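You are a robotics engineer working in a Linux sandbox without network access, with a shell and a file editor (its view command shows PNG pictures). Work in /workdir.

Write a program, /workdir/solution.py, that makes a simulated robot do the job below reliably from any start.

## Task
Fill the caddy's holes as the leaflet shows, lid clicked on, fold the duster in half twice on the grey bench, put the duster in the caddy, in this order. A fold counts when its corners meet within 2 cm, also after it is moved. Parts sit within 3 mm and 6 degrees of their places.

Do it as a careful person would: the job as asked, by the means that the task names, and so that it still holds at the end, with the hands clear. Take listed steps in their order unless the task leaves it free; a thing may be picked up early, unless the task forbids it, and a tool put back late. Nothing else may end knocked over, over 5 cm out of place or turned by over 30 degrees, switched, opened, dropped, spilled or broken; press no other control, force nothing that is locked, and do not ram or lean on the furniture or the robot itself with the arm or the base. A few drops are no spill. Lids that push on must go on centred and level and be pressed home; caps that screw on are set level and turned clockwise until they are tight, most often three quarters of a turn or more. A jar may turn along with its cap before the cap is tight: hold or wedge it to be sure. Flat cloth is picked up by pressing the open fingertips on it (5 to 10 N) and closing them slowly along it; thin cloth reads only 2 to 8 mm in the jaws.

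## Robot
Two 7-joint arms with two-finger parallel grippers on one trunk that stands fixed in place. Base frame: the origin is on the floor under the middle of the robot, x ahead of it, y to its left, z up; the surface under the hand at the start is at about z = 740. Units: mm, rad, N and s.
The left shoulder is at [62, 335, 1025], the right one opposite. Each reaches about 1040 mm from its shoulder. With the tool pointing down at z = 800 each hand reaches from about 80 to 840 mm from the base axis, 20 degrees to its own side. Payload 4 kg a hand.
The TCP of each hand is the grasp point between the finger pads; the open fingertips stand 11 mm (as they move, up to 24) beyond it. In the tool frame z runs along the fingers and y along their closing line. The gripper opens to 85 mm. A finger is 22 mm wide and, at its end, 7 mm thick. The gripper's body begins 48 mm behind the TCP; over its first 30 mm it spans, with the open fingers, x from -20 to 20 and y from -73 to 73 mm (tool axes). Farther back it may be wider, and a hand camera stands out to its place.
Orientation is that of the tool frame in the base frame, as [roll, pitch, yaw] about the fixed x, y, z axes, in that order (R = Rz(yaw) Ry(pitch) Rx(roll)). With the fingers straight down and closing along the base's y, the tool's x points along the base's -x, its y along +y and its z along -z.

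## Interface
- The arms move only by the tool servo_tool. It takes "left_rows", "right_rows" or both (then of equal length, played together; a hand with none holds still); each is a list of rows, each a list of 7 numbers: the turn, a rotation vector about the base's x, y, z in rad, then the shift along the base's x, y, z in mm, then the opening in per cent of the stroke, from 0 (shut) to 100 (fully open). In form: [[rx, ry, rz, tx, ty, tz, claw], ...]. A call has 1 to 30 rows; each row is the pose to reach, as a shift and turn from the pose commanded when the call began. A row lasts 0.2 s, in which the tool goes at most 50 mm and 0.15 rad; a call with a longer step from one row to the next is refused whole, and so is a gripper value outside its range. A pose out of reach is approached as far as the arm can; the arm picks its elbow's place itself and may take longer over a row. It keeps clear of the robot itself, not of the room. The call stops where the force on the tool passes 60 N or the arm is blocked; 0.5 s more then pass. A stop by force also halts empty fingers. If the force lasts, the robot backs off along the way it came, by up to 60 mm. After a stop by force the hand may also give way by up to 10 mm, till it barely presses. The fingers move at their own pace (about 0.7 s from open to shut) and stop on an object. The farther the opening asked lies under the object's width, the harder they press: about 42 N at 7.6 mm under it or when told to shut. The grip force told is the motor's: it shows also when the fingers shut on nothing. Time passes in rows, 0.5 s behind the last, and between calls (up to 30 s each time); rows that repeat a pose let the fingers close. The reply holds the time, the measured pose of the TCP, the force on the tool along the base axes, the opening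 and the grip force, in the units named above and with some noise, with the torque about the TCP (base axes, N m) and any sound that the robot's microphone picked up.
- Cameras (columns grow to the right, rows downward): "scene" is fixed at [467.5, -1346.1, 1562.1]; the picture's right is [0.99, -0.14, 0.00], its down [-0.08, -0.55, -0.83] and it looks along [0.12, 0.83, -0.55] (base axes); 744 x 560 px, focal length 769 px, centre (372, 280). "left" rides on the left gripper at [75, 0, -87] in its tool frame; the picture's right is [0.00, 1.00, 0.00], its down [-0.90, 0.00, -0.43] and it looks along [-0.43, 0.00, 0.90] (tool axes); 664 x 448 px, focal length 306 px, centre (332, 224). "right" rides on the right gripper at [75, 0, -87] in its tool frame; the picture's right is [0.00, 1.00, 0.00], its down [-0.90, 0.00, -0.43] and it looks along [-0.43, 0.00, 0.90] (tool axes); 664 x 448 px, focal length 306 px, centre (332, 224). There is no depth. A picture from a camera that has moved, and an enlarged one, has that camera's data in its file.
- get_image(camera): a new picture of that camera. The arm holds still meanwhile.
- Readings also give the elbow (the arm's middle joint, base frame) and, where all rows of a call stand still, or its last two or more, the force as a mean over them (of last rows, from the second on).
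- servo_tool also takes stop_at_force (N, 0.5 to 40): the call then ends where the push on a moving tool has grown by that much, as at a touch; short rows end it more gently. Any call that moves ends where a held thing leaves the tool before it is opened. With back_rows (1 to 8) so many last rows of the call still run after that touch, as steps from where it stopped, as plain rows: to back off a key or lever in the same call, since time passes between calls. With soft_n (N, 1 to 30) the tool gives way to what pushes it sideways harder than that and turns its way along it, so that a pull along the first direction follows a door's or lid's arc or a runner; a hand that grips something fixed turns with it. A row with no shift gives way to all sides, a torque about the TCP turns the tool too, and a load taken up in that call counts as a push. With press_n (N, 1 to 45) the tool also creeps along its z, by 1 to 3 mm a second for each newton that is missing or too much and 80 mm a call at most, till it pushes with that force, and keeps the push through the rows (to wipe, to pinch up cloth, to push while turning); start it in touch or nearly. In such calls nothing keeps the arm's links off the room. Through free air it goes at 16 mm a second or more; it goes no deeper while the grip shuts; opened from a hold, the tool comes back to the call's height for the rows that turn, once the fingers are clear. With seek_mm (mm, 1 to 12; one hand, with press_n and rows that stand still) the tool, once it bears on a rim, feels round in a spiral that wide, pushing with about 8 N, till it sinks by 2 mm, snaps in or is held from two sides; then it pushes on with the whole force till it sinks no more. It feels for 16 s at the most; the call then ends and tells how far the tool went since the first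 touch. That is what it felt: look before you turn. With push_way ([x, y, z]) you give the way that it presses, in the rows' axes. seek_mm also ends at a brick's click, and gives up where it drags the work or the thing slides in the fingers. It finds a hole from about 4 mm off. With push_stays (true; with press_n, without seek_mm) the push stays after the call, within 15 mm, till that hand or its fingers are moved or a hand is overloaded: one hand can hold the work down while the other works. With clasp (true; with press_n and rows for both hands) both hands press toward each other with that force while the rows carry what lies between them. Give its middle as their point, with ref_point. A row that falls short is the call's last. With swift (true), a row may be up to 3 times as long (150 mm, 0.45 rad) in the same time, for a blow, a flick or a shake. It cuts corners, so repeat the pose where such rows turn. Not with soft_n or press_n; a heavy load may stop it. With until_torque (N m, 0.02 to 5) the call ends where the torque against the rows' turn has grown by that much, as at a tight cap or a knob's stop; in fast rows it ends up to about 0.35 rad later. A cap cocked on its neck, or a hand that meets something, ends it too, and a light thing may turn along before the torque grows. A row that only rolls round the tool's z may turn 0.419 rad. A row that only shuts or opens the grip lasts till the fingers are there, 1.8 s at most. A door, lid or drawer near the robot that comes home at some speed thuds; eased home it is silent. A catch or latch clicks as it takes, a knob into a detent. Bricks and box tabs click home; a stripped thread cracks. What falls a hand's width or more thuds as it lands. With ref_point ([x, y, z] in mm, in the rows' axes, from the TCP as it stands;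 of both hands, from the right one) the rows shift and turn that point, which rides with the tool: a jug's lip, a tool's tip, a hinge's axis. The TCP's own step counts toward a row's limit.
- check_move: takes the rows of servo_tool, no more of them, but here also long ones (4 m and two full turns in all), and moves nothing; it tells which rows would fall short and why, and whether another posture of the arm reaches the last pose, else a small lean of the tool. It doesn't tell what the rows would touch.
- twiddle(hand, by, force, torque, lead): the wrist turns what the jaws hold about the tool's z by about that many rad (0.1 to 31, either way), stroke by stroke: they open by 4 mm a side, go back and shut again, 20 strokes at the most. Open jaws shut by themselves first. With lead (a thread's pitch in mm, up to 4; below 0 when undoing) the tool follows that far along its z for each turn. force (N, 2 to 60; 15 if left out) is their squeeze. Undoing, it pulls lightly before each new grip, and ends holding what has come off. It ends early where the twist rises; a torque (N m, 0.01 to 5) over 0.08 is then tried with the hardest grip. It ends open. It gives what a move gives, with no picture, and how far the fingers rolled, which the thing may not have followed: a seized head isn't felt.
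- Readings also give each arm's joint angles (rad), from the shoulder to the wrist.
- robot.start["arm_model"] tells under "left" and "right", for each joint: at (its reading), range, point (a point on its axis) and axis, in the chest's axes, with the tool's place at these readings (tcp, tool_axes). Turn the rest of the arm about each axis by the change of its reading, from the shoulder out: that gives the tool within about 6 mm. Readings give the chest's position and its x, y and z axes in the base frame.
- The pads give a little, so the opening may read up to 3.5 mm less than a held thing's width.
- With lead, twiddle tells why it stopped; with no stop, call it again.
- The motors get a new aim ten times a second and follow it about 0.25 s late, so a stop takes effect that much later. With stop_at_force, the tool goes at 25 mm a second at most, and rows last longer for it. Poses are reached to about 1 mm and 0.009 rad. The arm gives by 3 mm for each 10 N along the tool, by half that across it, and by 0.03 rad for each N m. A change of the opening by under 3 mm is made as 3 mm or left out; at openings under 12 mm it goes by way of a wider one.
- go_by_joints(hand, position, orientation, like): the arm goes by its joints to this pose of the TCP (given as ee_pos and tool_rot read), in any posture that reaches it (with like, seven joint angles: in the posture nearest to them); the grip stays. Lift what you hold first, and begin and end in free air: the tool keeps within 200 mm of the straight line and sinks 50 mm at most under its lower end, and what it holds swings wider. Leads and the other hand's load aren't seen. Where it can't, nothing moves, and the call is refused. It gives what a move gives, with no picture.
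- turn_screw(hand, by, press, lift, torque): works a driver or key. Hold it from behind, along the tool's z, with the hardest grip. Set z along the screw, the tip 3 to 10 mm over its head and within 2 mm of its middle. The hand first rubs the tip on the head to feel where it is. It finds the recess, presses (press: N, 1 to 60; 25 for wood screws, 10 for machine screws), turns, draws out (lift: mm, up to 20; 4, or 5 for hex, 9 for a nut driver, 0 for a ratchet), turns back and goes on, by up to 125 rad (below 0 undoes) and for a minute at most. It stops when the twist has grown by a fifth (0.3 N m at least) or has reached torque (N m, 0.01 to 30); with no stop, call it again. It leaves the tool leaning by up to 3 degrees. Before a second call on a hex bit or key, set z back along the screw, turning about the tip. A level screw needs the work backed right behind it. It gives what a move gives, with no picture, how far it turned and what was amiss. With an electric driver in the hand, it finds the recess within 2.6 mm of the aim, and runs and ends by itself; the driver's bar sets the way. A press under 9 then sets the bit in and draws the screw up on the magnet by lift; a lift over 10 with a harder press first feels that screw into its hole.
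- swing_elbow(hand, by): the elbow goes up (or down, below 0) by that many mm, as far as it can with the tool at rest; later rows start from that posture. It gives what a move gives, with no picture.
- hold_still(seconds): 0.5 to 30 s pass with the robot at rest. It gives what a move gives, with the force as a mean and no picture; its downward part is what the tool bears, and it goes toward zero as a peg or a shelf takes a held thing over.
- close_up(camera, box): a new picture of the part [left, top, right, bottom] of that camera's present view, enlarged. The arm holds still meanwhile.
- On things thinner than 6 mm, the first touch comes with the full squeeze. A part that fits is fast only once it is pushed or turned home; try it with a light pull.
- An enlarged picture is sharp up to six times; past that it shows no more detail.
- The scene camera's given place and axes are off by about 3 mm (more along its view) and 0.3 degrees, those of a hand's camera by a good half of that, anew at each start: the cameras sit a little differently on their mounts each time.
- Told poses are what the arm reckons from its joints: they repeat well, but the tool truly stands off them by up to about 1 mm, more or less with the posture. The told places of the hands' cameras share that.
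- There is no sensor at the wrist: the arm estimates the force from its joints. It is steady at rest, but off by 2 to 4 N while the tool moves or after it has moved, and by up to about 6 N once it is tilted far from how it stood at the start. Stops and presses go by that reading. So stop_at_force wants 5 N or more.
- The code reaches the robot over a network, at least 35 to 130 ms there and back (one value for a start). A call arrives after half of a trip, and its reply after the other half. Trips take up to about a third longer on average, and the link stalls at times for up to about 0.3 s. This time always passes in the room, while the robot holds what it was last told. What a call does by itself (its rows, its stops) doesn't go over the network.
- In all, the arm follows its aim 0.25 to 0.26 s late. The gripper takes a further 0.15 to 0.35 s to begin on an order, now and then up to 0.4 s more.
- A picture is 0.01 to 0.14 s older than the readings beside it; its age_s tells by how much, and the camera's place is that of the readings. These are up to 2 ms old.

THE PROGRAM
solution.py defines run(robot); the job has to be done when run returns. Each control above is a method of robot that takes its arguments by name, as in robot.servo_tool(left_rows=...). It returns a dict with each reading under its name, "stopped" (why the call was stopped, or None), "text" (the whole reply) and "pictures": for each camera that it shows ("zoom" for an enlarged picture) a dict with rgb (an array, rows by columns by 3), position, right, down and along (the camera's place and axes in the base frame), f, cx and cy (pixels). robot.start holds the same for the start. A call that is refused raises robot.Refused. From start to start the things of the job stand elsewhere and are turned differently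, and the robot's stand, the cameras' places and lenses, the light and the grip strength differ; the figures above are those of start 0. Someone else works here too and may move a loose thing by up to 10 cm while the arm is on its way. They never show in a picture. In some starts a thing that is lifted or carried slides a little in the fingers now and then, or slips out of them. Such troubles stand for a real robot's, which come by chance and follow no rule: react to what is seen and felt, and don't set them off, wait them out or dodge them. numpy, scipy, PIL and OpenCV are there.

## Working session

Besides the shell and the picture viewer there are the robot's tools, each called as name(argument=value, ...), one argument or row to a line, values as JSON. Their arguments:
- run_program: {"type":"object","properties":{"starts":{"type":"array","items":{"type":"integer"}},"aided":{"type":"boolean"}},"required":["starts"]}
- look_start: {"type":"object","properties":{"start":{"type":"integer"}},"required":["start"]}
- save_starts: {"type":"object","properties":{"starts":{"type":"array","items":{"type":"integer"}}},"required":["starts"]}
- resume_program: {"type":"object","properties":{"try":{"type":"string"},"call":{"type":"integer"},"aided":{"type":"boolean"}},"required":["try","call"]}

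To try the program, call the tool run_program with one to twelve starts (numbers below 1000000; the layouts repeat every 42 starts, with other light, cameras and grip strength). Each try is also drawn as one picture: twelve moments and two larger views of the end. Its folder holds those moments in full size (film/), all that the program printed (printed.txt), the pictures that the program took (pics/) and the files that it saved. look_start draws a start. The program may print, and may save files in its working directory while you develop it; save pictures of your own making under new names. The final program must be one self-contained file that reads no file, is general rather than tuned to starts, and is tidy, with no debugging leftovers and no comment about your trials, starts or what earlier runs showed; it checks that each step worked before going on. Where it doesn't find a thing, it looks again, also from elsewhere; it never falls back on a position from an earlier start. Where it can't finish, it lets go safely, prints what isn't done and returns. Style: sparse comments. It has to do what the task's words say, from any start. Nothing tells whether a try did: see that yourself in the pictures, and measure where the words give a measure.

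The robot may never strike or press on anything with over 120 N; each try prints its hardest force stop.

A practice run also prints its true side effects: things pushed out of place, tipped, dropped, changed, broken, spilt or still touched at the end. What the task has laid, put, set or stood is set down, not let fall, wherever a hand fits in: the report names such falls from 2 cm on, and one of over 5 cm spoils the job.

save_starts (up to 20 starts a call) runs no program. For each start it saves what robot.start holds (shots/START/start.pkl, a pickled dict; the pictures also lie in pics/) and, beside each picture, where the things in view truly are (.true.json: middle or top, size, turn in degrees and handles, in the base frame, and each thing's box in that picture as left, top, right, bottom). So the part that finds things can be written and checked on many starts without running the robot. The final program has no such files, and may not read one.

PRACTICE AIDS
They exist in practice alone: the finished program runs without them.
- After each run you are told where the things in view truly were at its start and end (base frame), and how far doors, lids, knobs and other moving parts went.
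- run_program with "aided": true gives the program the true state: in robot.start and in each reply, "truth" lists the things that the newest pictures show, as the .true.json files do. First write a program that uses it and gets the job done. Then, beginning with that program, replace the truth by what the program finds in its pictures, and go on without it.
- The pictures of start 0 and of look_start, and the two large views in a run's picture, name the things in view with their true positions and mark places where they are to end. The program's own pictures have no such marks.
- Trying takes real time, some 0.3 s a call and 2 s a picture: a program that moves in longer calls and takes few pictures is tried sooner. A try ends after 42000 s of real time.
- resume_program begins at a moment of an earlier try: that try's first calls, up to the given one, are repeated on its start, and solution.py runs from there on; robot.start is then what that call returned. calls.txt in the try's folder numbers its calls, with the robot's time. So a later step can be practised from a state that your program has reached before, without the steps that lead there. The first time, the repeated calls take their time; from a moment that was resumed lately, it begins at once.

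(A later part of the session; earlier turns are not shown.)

```bash
cd /workdir && ls && wc -l src/*.py && cat src/h_duster.py
```

```text
dev
keep
pics
runs
shots
solution.py
src
start0
tmp
   317 src/a_motion.py
   396 src/b_vision.py
   418 src/c_world.py
   546 src/d_parts.py
   115 src/e_outline.py
   271 src/f_cloth.py
   283 src/g_brink.py
   457 src/h_duster.py
    28 src/i_run.py
  2831 total
OPENING = 62.0
WHOLE = CLOTH - 14
MOST_EARS = 12
Pass = collections.namedtuple("Pass", "cost spots start goal")


class Duster:
    """Spreads the duster, folds it and puts it away. An edge is a frame whose yaw points off the cloth."""

    def __init__(self, place):
        self.place, self.rig, self.hands = place, place.rig, Hands(place)
        self.middle = place.heap.mean(0) if len(place.heap) else place.bench[:2] - [150, 0]
        place.heap = place.heap[:0]
        self.folds = self.scoops = self.setbacks = self.ears = 0
        self.tried, self.released, self.balked, self.balked_folds = [], [], [], []
        self.hold, self.narrowed, self.open_way = {}, False, 0.0
        self.brink = Brink(self.hands)
        self.square = np.array([max(self.brink.x + 30, 290) + HALF, self.brink.wide.y, 0.0])
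        self.far_edge = ahead(self.square, HALF - 32)

    def lookout(self, hand, point):
        options = []
        for back, height in itertools.product(np.arange(-120, 500, 40), (440, 380)):
            camera = at(point + [-30, 170 * SIDE[hand]], BENCH_Z + height)
            camera[:2] -= back * unit((camera - SHOULDER[hand])[:2])
            sight = unit(at(point, BENCH_Z) - camera)
            axes = turn(np.cross(-UP, sight)) @ tool_axes(bearing(camera - SHOULDER[hand]) / 2, 0.2)
            pos = camera - axes @ CAMERA_AT
            options.append((abs(back) / 100 - height / 100 + 30 * max(strain(hand, pos, axes) - 0.7, 0), pos, axes))
        return cheapest(options)[1:]

    def seek(self):
        place = self.place
        for middle in [place.bench[:2] + [x, y] for x in (-200, 20) for y in (0, 380, -380)]:
            with contextlib.suppress(Failed):
                return Outline([place.overlook(middle)], middle)
        raise Failed("the duster was not found")

    def level(self):
        return float(self.place.ground(self.middle)) + CLOTH_Z - BENCH_Z

    def look(self):
        """The duster's outline in two wide views and in two close ones."""
        for _ in range(3):
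            aim = self.middle
            self.hands.go({hand: self.lookout(hand, aim) for hand in HANDS}, STROKE)
            try:
                outline = Outline([self.place.picture(hand) for hand in HANDS], aim)
            except Failed:
                outline = self.seek()
            self.middle = outline.middle
            if outline.whole and norm(outline.middle - aim) < 70 or norm(outline.middle - aim) < 20:
                break
        self.brink.sight_rim(outline.views)
        radius, z = np.linalg.norm(outline.points - self.middle, axis=1).max() + 15, self.level()
        close = Outline([self.rig.peer(hand, at(self.middle, z), radius) for hand in HANDS], self.middle, z)
        cnote(self, "LOOK %d area %.2f" % (self.folds, close.area / CLOTH ** 2))
        self.place.check_caddy([view.without([], outline.points) for view in outline.views])
        return outline, close

    def doubt(self, tip):
        return tip.doubt + 0.7 * sum(norm(tip.point - spot) < 55 for spot in self.tried)

    def passes(self, cost, first, second):
        """The ways to lay the duster out from pinches at two spots."""
        for hands, flip in ((HANDS[::-1], 0), (HANDS, math.pi)):
            start = at((first + second) / 2, wrap(bearing(second - first) - math.pi / 2 + flip))
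            if abs(start[2]) < 1.9:
                yield Pass(cost + 0.1 * start[2] ** 2, dict(zip(hands, (first, second))), start, self.far_edge)

    def corner_pairs(self, outline, tips, shortest=160):
        """Passes that take the duster by what may be neighbouring corners."""
        for first, second in itertools.permutations(tips, 2):
            chord = norm(second.point - first.point)
            edge = at((first.point + second.point) / 2, bearing(second.point - first.point) - math.pi / 2)
            beyond = into(edge, outline.points)[0]
            if chord < shortest or beyond.max() > 30 - beyond.min():
                continue
            skew = abs(wrap(first.outward - edge[2] + math.pi / 4)) + abs(wrap(second.outward - edge[2] - math.pi / 4))
            again = sum(any(norm(tip.point - spot) < 80 for spot in self.released) for tip in (first, second))
            cost = self.doubt(first) + self.doubt(second) + 0.4 * skew + max(0, 280 - chord) / 22 + beyond.max() / 50
            cost += 4 * (chord > CLOTH + 15) + 7 * (again == 2) + 2.5 * again * outline.lies_open
            yield from self.passes(cost, corner_spot(first, edge[2]), corner_spot(second, edge[2]))

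    def choose(self, passes, weight=0.25):
        """The cheapest of these passes that the hands can make, with its plan in place of its spots."""
        best, self.hands.opening = Pass(math.inf, None, None, None), OPENING
        for one in sorted(passes, key=lambda one: one.cost):
            if one.cost < best.cost:
                effort, plan = self.hands.plan(one.spots, {hand: moved(spot, one.start, one.goal) for hand, spot in one.spots.items()})
                balks = sum(norm(one.spots[hand][:2] - spot[:2]) < 45 for hand, spot in self.balked if hand in one.spots)
                best = cheapest([best, one._replace(cost=one.cost + weight * effort + balks, spots=plan)])
        return best

    def take(self, chosen):
        """Pinches the duster up; two hands draw together a little as they do."""
        hands, plan = self.hands, chosen.spots
        if plan is None:
            raise Failed("no hand gets at the duster")
        note("PASS", "".join(h[0] for h in plan), chosen.cost, 0, [tipinfo(self.rig, s[0]) for s in plan.values()], "|", chosen.start, chosen.goal)
        self.tried = self.tried[-4:] + [spot[:2] for spot, _ in plan.values()]
        self.balked += [(hand, spot) for hand, (spot, _) in plan.items()]
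        hands.go(hands.over(plan, 70), hands.opening)
        middle = np.mean([spot[:2] for spot, _ in plan.values()], 0)
        hands.pinch(plan, {hand: 6 * unit(middle - spot[:2]) for hand, (spot, _) in plan.items()})
        cnote(self, "lifted")
        self.balked, self.hold, self.narrowed = [], {}, False
        for hand in hands.shut():
            roll = self.rig.roll(hand) + chosen.goal[2] - chosen.start[2]
            self.hold[hand] = moved(hands.spot(hand), chosen.start, np.zeros(3)) - (roll - np.clip(roll, -2.4, 2.4)) * UP

    def stops(self, frame, *steps):
        """The stops for the held edge at these distances ahead of a frame and heights."""
        return [(height, {hand: moved(spot, np.zeros(3), ahead(frame, by)) for hand, spot in self.hold.items()}) for by, height in steps]

    def hoist(self, start, goal, top, first=1.0):
        """Lifts the held cloth clear and brings it to the goal, turning it nearer to there where room is short."""
        shares = (0, first), (0.25, 1), (0.5, 1), (0.75, 1), (1, 1)
        turns = [start + at(shift, 0) for shift in ((0, 0), (goal - start) / 2, self.square - start, goal - start)]
        self.hands.sweep([[self.stops(one + t * (goal - one), (0, share * top))[0] for t, share in shares] for one in turns])

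    def trails(self, edge, span, *steps):
        """Lists of stops for the held edge with the hands so far apart, or else aside and closer."""
        line = self.hold["left"][:2] - self.hold["right"][:2]
        for width, aside in itertools.product((span, min(span, 260), min(span, 200)), (0, 40, -40)):
            wider = turn(edge[2] * UP) @ at((width - norm(line)) / 2 * unit(line), 0)
            for farthest in (0, -45):
                yield [(height, {hand: spot + SIDE[hand] * wider for hand, spot in spots.items()})
                       for height, spots in self.stops(edge + [0, aside, 0], *[(min(by, farthest), height) for by, height in steps])]

    def spread(self, start, goal, slack=False):
        """Hangs the held duster, takes up any slack between the hands and trails it over the bench's front edge."""
        hands, span, front = self.hands, self.hands.span() - 6, self.brink.x - 35 - goal[0]
        with contextlib.suppress(Slipped):
            self.hoist(start, ahead(goal, -200), 335, 0.6)
            span = hands.stretch(380) if slack else span
            note("span", span)
            cnote(self, "hanging")
            over_edge = self.trails(goal, span, (front, 330), (front, 140), (front + 170, 70))
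            on_bench = self.trails(goal, span, (-307, 305), (-227, 250))
            hands.sweep(on_bench if self.brink.is_tight() else itertools.chain(over_edge, on_bench), 110)
        with contextlib.suppress(Slipped):
            hands.sweep(self.trails(goal, span, (-22, 45), (0, 32)), 100, spares=(30, 0))
        self.middle, self.tried, self.released = self.square[:2], [], []

    def diagonal(self, hand):
        return ahead(at(self.square, SIDE[hand] * math.pi / 4), 200)

    def trail_alone(self, hand):
        """Hangs the duster from one hand and trails it along a diagonal of its place."""
        spot, goal = self.hands.spot(hand), self.diagonal(hand)
        self.hold = {hand: (spot[2] - goal[2]) * UP}
        self.place.park(OTHER[hand])
        self.hoist(at((spot[:2] + self.middle) / 2, goal[2]), ahead(goal, -370), 415)
        self.hands.sweep([self.stops(goal, (-370, 395), (-22 - back, 45), (-back, 32)) for back in (0, 40, 80)], 110)
        self.middle, self.tried, self.released = self.square[:2], [], []

    def set_down(self, hands):
        self.released += [self.hands.tip(hand)[:2] for hand in hands]
        self.hands.release(hands, FORWARD, 10)

    def regrips(self, tips, hand):
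        """Passes in which a hand takes a corner that has trailed freely, while the other hand keeps its hold."""
        kept = self.hands.spot(OTHER[hand])
        for tip in tips:
            line = tip.point - kept[:2]
            spot = corner_spot(tip, bearing(line) + math.copysign(math.pi / 2, wrap(tip.outward - bearing(line))))
            start = at((spot + kept) / 2, wrap(bearing(SIDE[hand] * (spot - kept)) - math.pi / 2))
            if norm(line) > 170 and line[0] < -70 and abs(start[2]) < 1.9:
                cost = tip.doubt + max(255 - norm(line), norm(line) - 290, 0) / 50 + max(0, abs(wrap(tip.outward - math.pi)) - 0.9)
                yield Pass(cost, {hand: spot}, start, self.far_edge)

    def hand_over_hand(self, chosen, keeper):
        """Makes a pass, and more of them with one hand keeping its hold, until the duster lies open or shows a whole edge.

        The hands take turns, but a fresh grip on a clean corner is kept for a second pass.
        """
        self.take(chosen)
        fresh = False
        for passes_left in range(6, -1, -1):
            free, alone = OTHER[keeper], len(self.hands.shut()) == 1
            if alone:
                dev_say("L")
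                self.trail_alone(keeper)
            else:
                self.spread(at((chosen.start[:2] + self.middle) / 2, chosen.start[2]), chosen.goal, slack=True)
                keeper, free = (keeper, free) if self.rig.width(keeper) > 0.5 else (free, keeper)
                self.set_down([free])
            with contextlib.suppress(Failed):
                self.hands.sweep([[(32, {keeper: self.hands.spot(keeper)})]], tilt=np.array([0, 0.3 * SIDE[free]]))
            self.hands.check_hold([keeper])
            self.hands.go({free: self.lookout(free, self.middle)}, STROKE)
            outline = Outline([self.place.picture(free)], self.middle)
            dev_glance(self, outline, free)
            tips = [tip for tip in outline.tips() if norm(tip.point - self.hands.tip(keeper)[:2]) > 120]
            chosen, self.middle = self.choose(self.regrips(tips, free)), outline.middle
            if not passes_left or outline.lies_open or any(one.cost < 3.3 for one in self.corner_pairs(outline, tips, WHOLE)):
                break
            if chosen.cost < (7 if alone else 4.5):
                self.take(chosen)
                fresh = not (fresh and chosen.cost < 3.5 and outline.area > 0.35 * CLOTH ** 2)
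                keeper = free if fresh else keeper
                dev_say("k%d" % (1 + fresh))
            elif alone or passes_left < 3 or outline.area > 0.31 * CLOTH ** 2:
                break
        self.set_down([keeper])

    def lay_out(self, outline, preferred=()):
        """Takes the duster up with both hands, in a preferred pass or where it promises most, and spreads it."""
        tips, chosen = outline.tips(), self.choose(preferred)
        if chosen.spots is None:
            chosen = self.choose(self.corner_pairs(outline, tips))
        if chosen.cost > 14:
            return self.fetch(tips)
        dev_say("C")
        doubts = {hand: min(tip.doubt + norm(tip.point - spot[:2]) / 20 for tip in tips) for hand, (spot, _) in chosen.spots.items()}
        self.hand_over_hand(chosen, min(HANDS, key=doubts.get))

    def single_passes(self, tips):
        for tip, hand in itertools.product(tips, HANDS):
            goal = self.diagonal(hand)
            for more, spot in [(0, diagonal_spot(tip))] + [(0.5, corner_spot(tip, tip.outward + side)) for side in (-1, 1)]:
                yield Pass(self.doubt(tip) + more, {hand: spot}, at(spot, goal[2]), goal)

    def fetch(self, tips):
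        """Takes the duster up by one of these corners, and spreads it."""
        chosen = self.choose(self.single_passes(tips))
        self.hand_over_hand(chosen, min(chosen.spots or HANDS))

    def near_corners(self, outline):
        """The corners of an edge that lies straight and flat along the bench's front, if there is one, and its length."""
        for left, right in itertools.permutations(outline.tips(), 2):
            line = left.point - right.point
            skew = abs(wrap(left.outward - bearing(line) - math.pi / 4)) + abs(wrap(right.outward - bearing(line) - 3 * math.pi / 4))
            if abs(wrap(bearing(line) - math.pi / 2)) < 0.35 and 205 < norm(line) < CLOTH + 11 and skew < 0.6:
                note("near edge", norm(line), left.doubt, right.doubt, skew, tipinfo(self.rig, left.point), tipinfo(self.rig, right.point))
                if max(left.doubt, right.doubt) < 2.2 and norm((left.point + right.point) / 2 - ahead(self.square, -HALF)[:2]) < 120:
                    return {"left": left.point, "right": right.point}, norm(line)
        return None, 0.0

    def near_ears(self, outline):
        """The turned-in corners at the near edge, if the duster lies flat."""
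        left, right = (outline.points[np.argmax(outline.points @ [-1, SIDE[hand]])] for hand in HANDS)
        edge, length = at((left + right) / 2, bearing(left - right) + math.pi / 2), norm(left - right)
        is_edge = outline.area > 0.66 * CLOTH ** 2 and -55 < length - CLOTH < 11 and abs(outline.depth(edge)) < 25
        return list(outline.dog_ears(corners_of(edge, length))) if is_edge and self.ears <= MOST_EARS else []

    def open_out(self, wide, close):
        """Folds the duster if it lies ready for that, or else frees a corner or a side of it or lays it out anew.

        A side that is turned in only falls open at the bottom, and pinching turns the held edge in. So a narrowed
        duster is first smoothed from the faces of its near edge, if the hands fit there, and then hung by a side.
        """
        (corners, length), ears = self.near_corners(wide), self.near_ears(close)
        width = CLOTH if length > WHOLE - 8 else length + 4
        is_flat, hands_fit = length > WHOLE or length > 0 and wide.lies_open, width > 250 and any(self.brink.lanes(width))
        sideways = self.setbacks < 3 and (self.narrowed and length < CLOTH - 8 or is_flat and not hands_fit)
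        is_ready = is_flat and hands_fit and not sideways and not ears
        self.scoops, self.ears = self.scoops + 1 if is_ready and self.scoops < 3 else 0, self.ears + bool(ears)
        if sideways:
            dev_say("TURN")
            pairs = self.corner_pairs(wide, wide.tips(), 270 if self.narrowed else length)
            self.lay_out(wide, [one for one in pairs if abs(one.start[2]) > 1])
        elif ears and self.ears % 3 and ears[0][0] > self.brink.x + 15:
            dev_say("N")
            self.hands.nip(ahead(ears[0], 4 * (self.ears % 3) - 13) + QUARTER)
        elif self.scoops:
            self.take_by_faces(corners, width)
        else:
            self.lay_out(wide)

    def take_by_faces(self, corners, width):
        """Takes the near corners at the bench's edge, and folds the duster if the whole edge lies between them."""
        hands, brink = self.hands, self.brink
        brink.face_to_face(width)
        self.middle, self.released = np.array([brink.x + 130, brink.lane.y]), []
        self.narrowed = brink.take_edge(corners, 200) < CLOTH - 10
        start = ahead(at((hands.tip("left") + hands.tip("right")) / 2, 0), 60)
        self.hold = {hand: np.array([0, hands.span() / 2, -math.pi / 2]) * SIDE[hand] for hand in HANDS}
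        self.narrowed and dev_say("NARROW")
        (self.smooth if self.narrowed else self.fold)(start)

    def smooth(self, start):
        self.spread(start, ahead(self.square, HALF + 10))
        self.set_down(HANDS)

    def side_edges(self):
        """Places for the open edge of the doubled duster that leave one end of it to the bench's front, with their costs."""
        brink = self.brink
        for back, aside, yaw, side, flip in itertools.product((15, 60), range(-120, 121, 60), (-0.25, 0, 0.25), (1, -1), (1, -1)):
            strip = ahead(np.array([brink.x + back + 100 * abs(yaw), brink.narrow.y + aside, yaw]), HALF)
            edge = ahead(strip + [0, 0, side * math.pi / 2], HALF / 2)
            held = at(edge, yaw + flip * side * math.pi / 2)
            room = self.place.room_on_bench(out_of(edge, lattice(np.linspace(-HALF, 65, 4), np.linspace(-HALF, HALF, 5)))).min()
            shear = max(0, abs(aside + 300 * yaw) - 45)
            cost = back / 200 + abs(aside) / 200 + shear / 25 + 3 * abs(yaw) + (max(0, 14 - room) / 14) ** 2
            cost += 9 * (cost > 4 or room < -14) + sum(norm((held - other) * [1, 1, 100]) < 20 for other in self.balked_folds)
            forward, stops = way(edge[2]), self.stops(held, (55 * flip, CLOTH - 6), (-190 * flip, 180), (-DEPTH * flip, 9))
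            for (height, spots), hand in itertools.product(stops, HANDS) if cost < 9 else ():
                effort, (pos, axes) = carrying(hand, spots[hand], height, -0.3 * forward * (height < 100))
                cost += effort / 2 + max(0, 10 - self.place.clearance(posed_arm(hand, pos, axes, 26))) / 4
                cost += 5 * max(0, abs(axes[:2, 2] @ forward + 0.25) - 0.25) * (height < 100)
            yield cost, edge, held, flip

    def fold(self, start):
        """Hangs the held duster, trails its lower half onto the bench and lays the held corners on the others."""
        hands, brink = self.hands, self.brink
        edge, held, flip = cheapest(self.side_edges())[1:]
        note("X fold", edge, flip)
        self.balked_folds.append(held)
        self.hoist(start, ahead(held, 55 * flip), CLOTH + 19)
        cnote(self, "hang")
        steps = (55, CLOTH - 6), (25, CLOTH - 56), (-130, 200), (-182, 180), (-170, 132)
        hands.sweep([self.stops(held, *[(by * flip, height) for by, height in steps])], 90)
        self.middle, forward = ahead(edge, -HALF / 2)[:2], way(edge[2])
        cnote(self, "trailed")
        ends, ears = [], []
        for hand, corner in zip(HANDS[::-flip], corners_of(edge, CLOTH)):
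            with contextlib.suppress(Failed):
                outline = brink.sight(hand, corner, CLOTH_Z, 90)
                ends.append(outline.corner(corner, 60))
                ears += outline.dog_ears([corner])
        note("far", *ends, *[np.array(into(edge, end)) for end in ends])
        if len(ends) < 2 or (ears or into(edge, ends)[0].min() < -27) and self.ears <= MOST_EARS:
            dev_say("EAR")
            self.ears += 3 - self.ears % 3
            self.balked_folds.pop()
            return self.smooth(ahead(held, -170 * flip))
        held = at(np.mean(ends, 0), held[2] + wrap(bearing(ends[1] - ends[0]) - math.pi / 2 - edge[2]))
        steps = (-105, 108), (-55, 58), (-DEPTH - 3, 9)
        hands.sweep([self.stops(held, *[(by * flip, height) for by, height in steps])], 70, -0.3 * forward)
        self.folds, self.open_way, self.ears = 1, edge[2], 0
        self.balked_folds.pop()
        dev_held(hands)
        hands.release(HANDS, forward, DEPTH)

    def fold_again(self, corners, length):
        open_side = nearer_hand(way(self.open_way))
        with self.brink.side_by_side():
            self.middle = np.array([self.brink.x + 110, self.brink.narrow.y])
            self.brink.take_edge(corners, length, OTHER[open_side])
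            self.brink.lay_on(length, open_side)
            self.folds, self.open_way = 2, SIDE[open_side] * math.pi / 4

    def tray_routes(self, stands):
        """Ways to trail the hanging packet over a wall into the tray, as (cost, stand, direction, poses)."""
        tray = out_of(self.place.caddy, TRAY_MIDDLE)
        steps = [(-190, 270, 0), (-190, 228, 0), (-140, 200, 0), (-60, 125, -0.1), (35, 50, -0.3), (102 - CORNER_DEPTH, 18, -0.4)]
        for stand, quarter, face in itertools.product(stands, (0.5, 1.5, 2.5, 3.5), (0, math.pi)):
            cost, hand, _, slant = stand
            upright = turn(face * UP) @ leaning(-SIDE[hand] * math.pi / 2, (0, slant))
            yaw, poses = self.place.caddy[2] + quarter * math.pi / 2, []
            for forward, height, wanted in steps:
                tip, options = at(tray + forward * way(yaw), CADDY_FLOOR + height), []
                for tilt in np.arange(-0.5, 0.51, 0.1):
                    axes = turn(yaw * UP) @ rolled(upright, tilt)
                    pos = tip - fingertip(2) * axes[:, 2]
                    effort = max(strain(hand, pos + at(more * way(yaw), more), axes) for more in (0, 35))
                    options.append((abs(tilt - wanted) + 2 * effort ** 6, pos, axes))
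                more, *pose = cheapest(options)
                cost += more / 2 + max(0, 12 - self.place.clearance(posed_arm(hand, *pose, 26))) / 3
                poses.append(tuple(pose))
            hem = out_of(at(tray, yaw), lattice((-210,), (-80, 0, 80), (TRAY_TOP + 10, TRAY_TOP + 150)))
            cost += max(0, 15 - self.place.leaflet_distance(hem).min()) / 5
            yield cost + 4.5 * (face == 0) + 3 * (quarter < 2), stand, way(yaw), poses

    def stow(self, corner):
        """Takes the folded duster by its open corner and lays it in the tray."""
        place, brink, rig = self.place, self.brink, self.rig
        place.seek_caddy()
        stand, direction, poses = cheapest(self.tray_routes([cheapest(brink.corner_stands(hand)) for hand in HANDS]))[1:]
        hand, y, slant = stand[1:]
        note("X stow", hand, slant, direction, poses[0][1][:2, 1] @ direction, y, stand[0], wrap(bearing(direction) - place.caddy[2]))
        brink.present(corner, y)
        self.middle, self.open_way = np.array([brink.x + 80, y]), math.pi
        cnote(self, "drawn")
        brink.take_corner(hand, y, slant)
        self.folds = 0
        cnote(self, "hang")
        zoom_scene(rig, self.hands.tip(hand) - 90 * UP, 130)
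        below = (self.hands.tip(hand) + lattice((0,), (-50, 0, 50), (-170, -110, -50)) - rig.pos(hand)) @ rig.axes(hand)
        for _ in range(3):
            place.travel(hand, *poses[0], load=np.c_[below, np.full(len(below), 25)])
            planned = place.caddy
            if not place.find_caddy([place.picture(hand)]):
                place.find_caddy([place.picture("scene")])
            if norm((place.caddy - planned)[:2]) < 6:
                break
            direction, poses = cheapest(self.tray_routes([stand]))[2:]
        self.middle = out_of(place.caddy, TRAY_MIDDLE)
        rig.follow({hand: poses[1:]}, speed=70)
        zoom_scene(rig, at(self.middle, 760), 130)
        self.hands.release([hand], direction, CORNER_DEPTH - 10, 10)
        self.folds, self.open_way = 2, bearing(direction)
        place.unwind(hand)

    def corners_meet(self, corner):
        """Looks closely, and twice if in doubt, whether the layers' corners lie together."""
        z, aim, gaps = self.level(), ahead(corner, -17), []
        for slant in (0.55, 0.25):
            with contextlib.suppress(Failed):
                self.place.overlook(aim, 230, slant=-slant * way(corner[2]))
            gaps.append(corner_gap(self.rig.peer(nearer_hand(aim), at(aim, z), 55), corner, z))
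            dev_gap(self, corner, z, gaps[-1])
            if np.mean(gaps) < 19:
                return True
        return False

    def is_neat(self, outline, size, corners):
        """Whether the duster has the shape that its folds should give it, with its corners together."""
        if self.folds == 0 or np.abs(size - 1.025 * np.array([CLOTH / self.folds, HALF])).max() > 9.5:
            return False
        return outline.area > (0.975 - 0.03 * self.folds) * size.prod() and all(map(self.corners_meet, corners))

    def unfold(self, outline, loose, in_tray):
        """Opens the duster again by its top layer, pinching well inside the loose corners."""
        inner = [Tip(ahead(corner, -28)[:2], corner[2], 1.0, 0) for corner in loose if self.folds and outline.depth(ahead(corner, -50)) > 10]
        self.folds, self.tried, self.released = 0, self.tried if self.folds == 0 else [], []
        if in_tray or len(inner) == len(loose) == 1:
            self.fetch(inner + [tip._replace(doubt=tip.doubt + 2) for tip in outline.tips()])
        else:
            self.lay_out(outline, self.corner_pairs(outline, inner))

    def advance(self):
        """Looks at the duster and takes it one step on, or back if the last one went wrong; tells whether it is put away."""
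        wide, close = self.look()
        frame, size = close.box(0.0)
        in_tray = self.place.ground(frame) != BENCH_Z
        corners = [at(out_of(frame, size / 2 * signs), frame[2] + bearing(signs)) for signs in lattice((-1, 1), (-1, 1))]
        loose = sorted(corners, key=lambda corner: abs(wrap(corner[2] - self.open_way)))[:3 - self.folds]
        dev_neat(self, close, frame, size)
        if self.folds == 0 and not in_tray:
            self.open_out(wide, close)
        elif self.setbacks > 4 or not self.is_neat(close, size, loose):
            note("NOT NEAT")
            self.unfold(wide, loose, in_tray)
        elif self.folds == 1:
            near = corners_of(ahead(frame + [0, 0, math.pi], size[0] / 2), size[1])
            self.fold_again({hand: close.corner(corner, 60) for hand, corner in zip(HANDS, near)}, size[0])
        elif not in_tray:
            self.stow(at(close.corner(loose[0], 40), loose[0][2]))
        else:
            return True
        return False

    def put_away(self):
        for _ in range(100):
            try:
                if self.advance():
                    return
                self.setbacks = 0
            except Failed as trouble:
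                print(f"{trouble}; trying again")
                dev_trouble(self, trouble)
                self.setbacks += 1
                self.hands.let_go(self.square[:2])
        raise Failed("the duster could not be folded and put away")
```

```bash
cd /workdir && cat src/f_cloth.py src/i_run.py
```

```text
PRESS = {"press_n": 10, "push_way": [0, 0, -1]}


class Slipped(Failed):
    pass


def tip_pose(tip, axes, width=2.0):
    """The pose of a hand whose fingertips are at a point."""
    return tip - fingertip(width) * axes[:, 2] + (8 * abs(axes[2, 0]) + (width / 2 + 6) * abs(axes[2, 1])) * UP, axes


def gap(balls, others):
    return float((np.linalg.norm(balls[:, None, :3] - others[:, :3], axis=2) - others[:, 3] - balls[:, 3:]).min())


def posed_arm(hand, pos, axes, width, joints=None):
    joints = plain_posture(hand, pos, axes) if joints is None else joints
    return np.r_[placed(hand_balls(width), pos, axes), forearm_balls(hand, joints)]


def moved(spot, start, goal):
    """Where a spot (x, y, yaw) gets to as it rides with a frame from start to goal."""
    return at(out_of(goal, into(start, spot)), spot[2] + goal[2] - start[2])


def ahead(frame, by):
    return frame + at(by * way(frame[2]), 0)


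def corners_of(edge, length):
    """The corners at the right and at the left end of an edge."""
    return [at(out_of(edge, (0, side * length / 2)), edge[2] + side * math.pi / 4) for side in (-1, 1)]


def corner_spot(tip, edge):
    """Where to pinch a corner so that the ridge runs along the held edge."""
    side = math.copysign(math.pi / 4, wrap(tip.outward - edge))
    return at(tip.point - RIDGE * way(tip.outward - side) - 26 * way(tip.outward + side), tip.outward + side)


def diagonal_spot(tip):
    """Where to pinch a corner so that neither of its edges is folded over."""
    return at(tip.point - 50 * way(tip.outward), tip.outward + math.pi / 2)


def carrying(hand, spot, height, tilt=0.0):
    """The cost and the pose of the easy way nearest to a tilt to have the fingertips over a spot (x, y, heading)."""
    outward = unit(spot[:2] - SHOULDER[hand][:2])
    poses = [(abs(lean), tip_pose(at(spot, BENCH_Z + height), leaning(spot[2], tilt + lean * outward))) for lean in np.arange(-4, 12) / 10]
    return cheapest([(lean + 2 * strain(hand, *pose) ** 6, pose) for lean, pose in poses])


def splay(spots, hand, more):
    """The lean that keeps a hand off the other one."""
    inward = spots.get(OTHER[hand], spots[hand])[:2] - spots[hand][:2]
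    return unit(inward) * max(0.0, 240 - norm(inward)) / 420 + more * unit(unit(inward) - [0, SIDE[hand]])


class Hands:
    """Pinches cloth up, carries it and lets it go. A spot is x, y and the heading of a hand."""

    def __init__(self, place):
        self.place, self.rig = place, place.rig
        self.opening = 60.0

    def tip(self, hand):
        return self.rig.pos(hand) + fingertip(self.rig.width(hand)) * self.rig.axes(hand)[:, 2]

    def spot(self, hand):
        return at(self.tip(hand), split_axes(self.rig.axes(hand))[0])

    def shut(self):
        return [hand for hand in HANDS if self.rig.claw[hand] == 0]

    def fault(self, routes, width):
        """By how much the arms would miss their room or their reach on these routes."""
        rig, tracks = self.rig, {hand: [] for hand in routes}
        for legs in zip(*(rig.legs(hand, goals) for hand, goals in routes.items())):
            count = max(2 + int(length / 35 + angle / 0.25) for _, length, angle in legs)
            for hand, (pose, _, _) in zip(routes, legs):
                tracks[hand] += map(pose, np.linspace(0, 1, count)[1:])
        arms, worst = {hand: itertools.repeat(self.place.arm_balls(hand)) for hand in HANDS}, 0.0
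        for hand, poses in tracks.items():
            postures = rehearse(hand, rig.joints(hand), poses)
            arms[hand] = [posed_arm(hand, *pose, width, joints) for pose, joints in zip(poses, postures)]
            worst = max(worst, 2 - self.place.clearance(np.concatenate(arms[hand])), 60 * (max(map(joint_strain, postures)) - 1.3))
            worst > 0 and note("FAULT", hand, self.place.clearance(np.concatenate(arms[hand])), max(postures, key=joint_strain), int(np.argmax(list(map(joint_strain, postures)))), len(postures))
        min(map(gap, arms["left"], arms["right"])) < 12 and note("FAULT gap", min(map(gap, arms["left"], arms["right"])), np.argmin(list(map(gap, arms["left"], arms["right"]))), len(poses))
        return max(worst, 12 - min(map(gap, arms["left"], arms["right"])))

    def approaches(self, poses):
        """Routes for the hands to their poses: straight, or with one hand coming in last from its own side."""
        yield {hand: [pose] for hand, pose in poses.items()}
        for share, late in itertools.product((0.3, 0.7), poses):
            pos, axes = poses[late]
            aside = pos + share * (PARK[late][0] - pos)
            swing = wrap(bearing(aside - SHOULDER[late]) - bearing(pos - SHOULDER[late]))
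            yield {hand: [(aside, turn(swing * UP) @ axes) if hand == late else pose, pose] for hand, pose in poses.items()}

    def go(self, poses, claw):
        """Brings empty hands to their poses; another one parks unless it holds the cloth."""
        rig = self.rig
        poses = {**{hand: PARK[hand] for hand in HANDS if hand not in self.shut()}, **poses}
        for allowed in (0, 6):
            for hand in poses:
                self.place.straighten(hand, 25 - 3 * allowed)
            routes = next((one for one in self.approaches(poses) if self.fault(one, claw) <= allowed), None)
            if routes:
                rig.follow(routes, dict.fromkeys(poses, claw))
                if all(rig.is_at(hand, *pose) for hand, pose in poses.items()):
                    return
            self.withdraw(poses)
        for hand, pose in poses.items():
            self.place.travel(hand, *pose, claw)

    def withdraw(self, hands):
        """Takes the hands away from each other and parks them."""
        for hand in sorted(hands, key=lambda hand: self.fault({hand: [PARK[hand]]}, STROKE)):
            route = {hand: [(0.6 * self.rig.pos(hand) + 0.4 * PARK[hand][0], None)]}
            if self.fault(route, self.rig.width(hand)) <= 8:
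                self.rig.follow(route)
            self.place.park(hand)

    def stances(self, hand, spot, heading):
        """The ways to set a hand's fingertips on a spot, as (cost, axes, balls)."""
        found = []
        for pitch in (0, 0.1, -0.1, 0.2, -0.2, 0.4, -0.4, 0.6, -0.6, 0.8):
            pos, axes = tip_pose(at(spot, BENCH_Z), leaning(heading, pitch * way(spot[2])), self.opening)
            effort = max(strain(hand, pos, axes), strain(hand, pos + 70 * UP, axes))
            if effort < 1:
                balls = posed_arm(hand, pos, axes, self.opening)
                room = self.place.clearance(np.r_[balls, placed(np.r_[hand_balls(0), hand_balls(self.opening / 2)], pos, axes)])
                balls[-4:, 3] += (15, 28, 35, 35)  # the elbow may sag
                if room > 8:
                    found.append((1.5 * effort ** 2 + max(2 * pitch, -5 * pitch) + max(0, 15 - room) / 6, axes, balls))
        return found

    def plan(self, spots, ends):
        """The cost and the (spot, axes) of the best pinches at these spots, or half a turn from them, that can be taken to the ends."""
        choices = []
        for hand, spot in spots.items():
            choices.append([])
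            for swing in ([0, 0, 0], [0, 0, math.pi]):
                roll = wrap(spot[2] + swing[2] - bearing(spot[:2] - SHOULDER[hand][:2]))
                last = roll + ends[hand][2] - spot[2] - wrap(bearing(ends[hand] - SHOULDER[hand]) - bearing(spot - SHOULDER[hand]))
                stances = self.stances(hand, spot, spot[2] + swing[2]) if abs(last) < 2.3 else []
                later = carrying(hand, ends[hand] + swing, 0)[0] if stances else math.inf
                if later < 2.5:
                    choices[-1] += [(cost + later + 0.2 * (abs(roll) + abs(last)), spot + swing, *rest) for cost, *rest in stances]
        holding = [self.place.arm_balls(hand) for hand in self.shut() if hand not in spots]
        for chosen in sorted(itertools.product(*choices), key=lambda some: sum(option[0] for option in some)):
            arms = [option[3] for option in chosen] + [np.r_[balls, balls - [0, 0, 70, 0]] for balls in holding]
            if len(arms) == 1 or gap(*arms) > 18:
                return sum(option[0] for option in chosen), {hand: option[1:3] for hand, option in zip(spots, chosen)}
        return math.inf, None

    def over(self, plan, height):
        return {hand: tip_pose(at(spot, BENCH_Z + height), axes, self.opening) for hand, (spot, axes) in plan.items()}

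    def stroke(self, shifts, opening, rows, **options):
        """Moves the fingertips evenly along the bench while the jaws go to an opening."""
        rig = self.rig
        rig.play({hand: [(rig.pos(hand) + t * at(shift, 0), rig.axes(hand), rig.claw[hand] + t * (opening - rig.claw[hand]))
                         for t in np.minimum(np.arange(1, rows + 2) / rows, 1)] for hand, shift in shifts.items()}, **options)

    def lift(self, hands, by=70, speed=120):
        self.rig.follow({hand: [(self.rig.pos(hand) + by * UP, None)] for hand in hands}, speed=speed)

    def touch(self, plan, thickness):
        rig, near, down = self.rig, self.over(plan, thickness + 6), self.over(plan, thickness)
        rig.follow({hand: [pose] for hand, pose in near.items()}, speed=80, stop_at_force=15)
        if any(rig.pos(hand)[2] > pos[2] + 12 for hand, (pos, _) in near.items()):
            raise Failed("the fingers met something over the duster")
        rig.follow({hand: [pose] for hand, pose in down.items()}, speed=14)
        rig.jaws(dict.fromkeys(plan, self.opening), 1, **PRESS)

    def alight(self, spot, end, opening, thickness):
        """Presses the open fingertips of the handier hand on a spot from which they can go to an end; gives the plan."""
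        self.opening = opening
        plan = cheapest([self.plan({hand: spot}, {hand: end}) for hand in HANDS])[1]
        if plan is None:
            raise Failed("no hand gets at the duster")
        self.go(self.over(plan, 70), opening)
        self.touch(plan, thickness)
        return plan

    def nip(self, spot):
        """Shuts the jaws on a turned-in corner, which makes it spring out."""
        plan = self.alight(spot, spot, 44.0, 2)
        self.stroke(dict.fromkeys(plan, (0, 0)), 0, 11, **PRESS)
        self.lift(plan, 10)
        self.rig.jaws(dict.fromkeys(plan, 40), 3)
        self.lift(plan, 100)

    def pinch(self, plan, shifts):
        """Presses the open fingertips on their spots, shuts them along the bench and lifts what they have gathered."""
        rig = self.rig
        self.touch(plan, 1)
        self.stroke(shifts, 0, 11, **PRESS)
        for _ in range(2):
            stuck = {hand: rig.width(hand) for hand in plan if rig.width(hand) > 20}
            if stuck:
                rig.claw.update(stuck)
                rig.jaws(dict.fromkeys(stuck, 0), 7, **PRESS)
        note("shut", [rig.width(h) for h in plan])
        self.lift(plan, 40, 60)
        note("pinched", [rig.width(h) for h in plan], [round(float(rig.axes(h)[2, 0]), 1) for h in plan])
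        self.check_hold(plan)

    def check_hold(self, hands):
        if min(map(self.rig.width, hands)) < 0.5:
            raise Slipped("the duster is not in the jaws")

    def sweep(self, choices, speed=130, tilt=0.0, spares=(0,)):
        """Carries the cloth through the first list of stops that the arms have room for; a stop is a height and spots.

        The spares are the margins to try, for opening the jaws and going on forward at the end.
        """
        for spare, stops, more in itertools.product(spares, choices, (0, 0.15, 0.3, 0.5)):
            routes = {hand: [carrying(hand, spots[hand], height, tilt + splay(spots, hand, more))[1] for height, spots in stops]
                      for hand in stops[0][1]}
            onward = {hand: [*poses, (poses[-1][0] + [spare, 0, 0], poses[-1][1])] for hand, poses in routes.items()}
            if self.fault(onward, 2 + spare) <= (0 if spare else 10 * more):
                break
        else:
            raise Failed("the arms have no room to carry the duster")
        try:
            self.rig.reach(routes, speed=speed)
        finally:
            self.check_hold(routes)

    def release(self, hands, direction, depth, rise=4):
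        """Lets a held edge slide off the leading fingers and wipes it down with the others."""
        steps = (0, 0), (0, 0), (0, 1), (3, 4), (depth + 15, rise), (depth + 20, 80)
        routes = {hand: [(self.rig.pos(hand) + at(forward * direction, up), None) for forward, up in steps] for hand in hands}
        self.rig.follow(routes, dict.fromkeys(hands, 26), 40)

    def span(self):
        return norm(self.tip("left") - self.tip("right"))

    def stretch(self, most):
        """Takes the hands apart in small steps until the cloth between them pulls; the first steps show the slack reading."""
        rig, span, pulls = self.rig, self.span(), []
        line, poses = unit(self.tip("left") - self.tip("right")), {hand: (rig.pos(hand), rig.axes(hand)) for hand in HANDS}
        for now in np.arange(min(span, most) - 20, most + 1, 8):
            rig.play({hand: [(pos + (now - span) / 2 * SIDE[hand] * line, axes, 0)] * 3 for hand, (pos, axes) in poses.items()})
            self.check_hold(HANDS)
            pulls.append((rig.force("right") - rig.force("left")) @ line / 2)
            if len(pulls) > 3:
                before, pull = pulls[-2:] - np.median(pulls[1:-1])
                if pull > 2.2 or min(before, pull) > 1:
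                    break
        note("pulls", span, now, np.array(pulls))
        return now - 10

    def let_go(self, middle):
        """Sets down whatever the hands hold of the duster round a place."""
        rig, shut = self.rig, self.shut()
        full = [hand for hand in shut if rig.width(hand) > 0.5]
        held = np.mean([self.tip(hand) for hand in full], 0) if full else at(middle, BENCH_Z)
        if held[2] > BENCH_Z + 60:
            for share, height in ((1, 25), (0.6, 60), (0.3, 60), (1, 200)):
                spots = {hand: self.spot(hand) + at(share * (middle - held[:2]), 0) for hand in shut}
                routes = {hand: [carrying(hand, spots[hand], h)[1] for h in (held[2] - BENCH_Z, height)] for hand in shut}
                if self.fault(routes, 50) <= 2:
                    rig.follow(routes, speed=120)
                    break
        if shut:
            rig.jaws(dict.fromkeys(shut, 50), 3)
        rig.follow({hand: [(at(rig.pos(hand), max(rig.pos(hand)[2], 870)), None)] for hand in HANDS})
def stand_clear(place):
    """Sets down what the hands still hold and parks them."""
    for hand in HANDS:
        with contextlib.suppress(Failed):
            place.unload(hand)
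            place.park(hand)


def run(robot):
    place = Workplace(Rig(robot))
    filler, duster_is_away = Filler(place), False
    try:
        place.find_parts(place.survey())
        filler.fill()
        stand_clear(place)
        dev_filled(place)
        Duster(place).put_away()
        duster_is_away = True
        filler.fill()
    except Failed as trouble:
        print(f"Stopping: {trouble}.")
    finally:
        stand_clear(place)
    for name in PARTS:
        if name not in filler.fitted:
            print(f"Not done: the {name} is not in its place.")
    if not duster_is_away:
        print("Not done: the duster does not lie folded twice in the caddy.")
```

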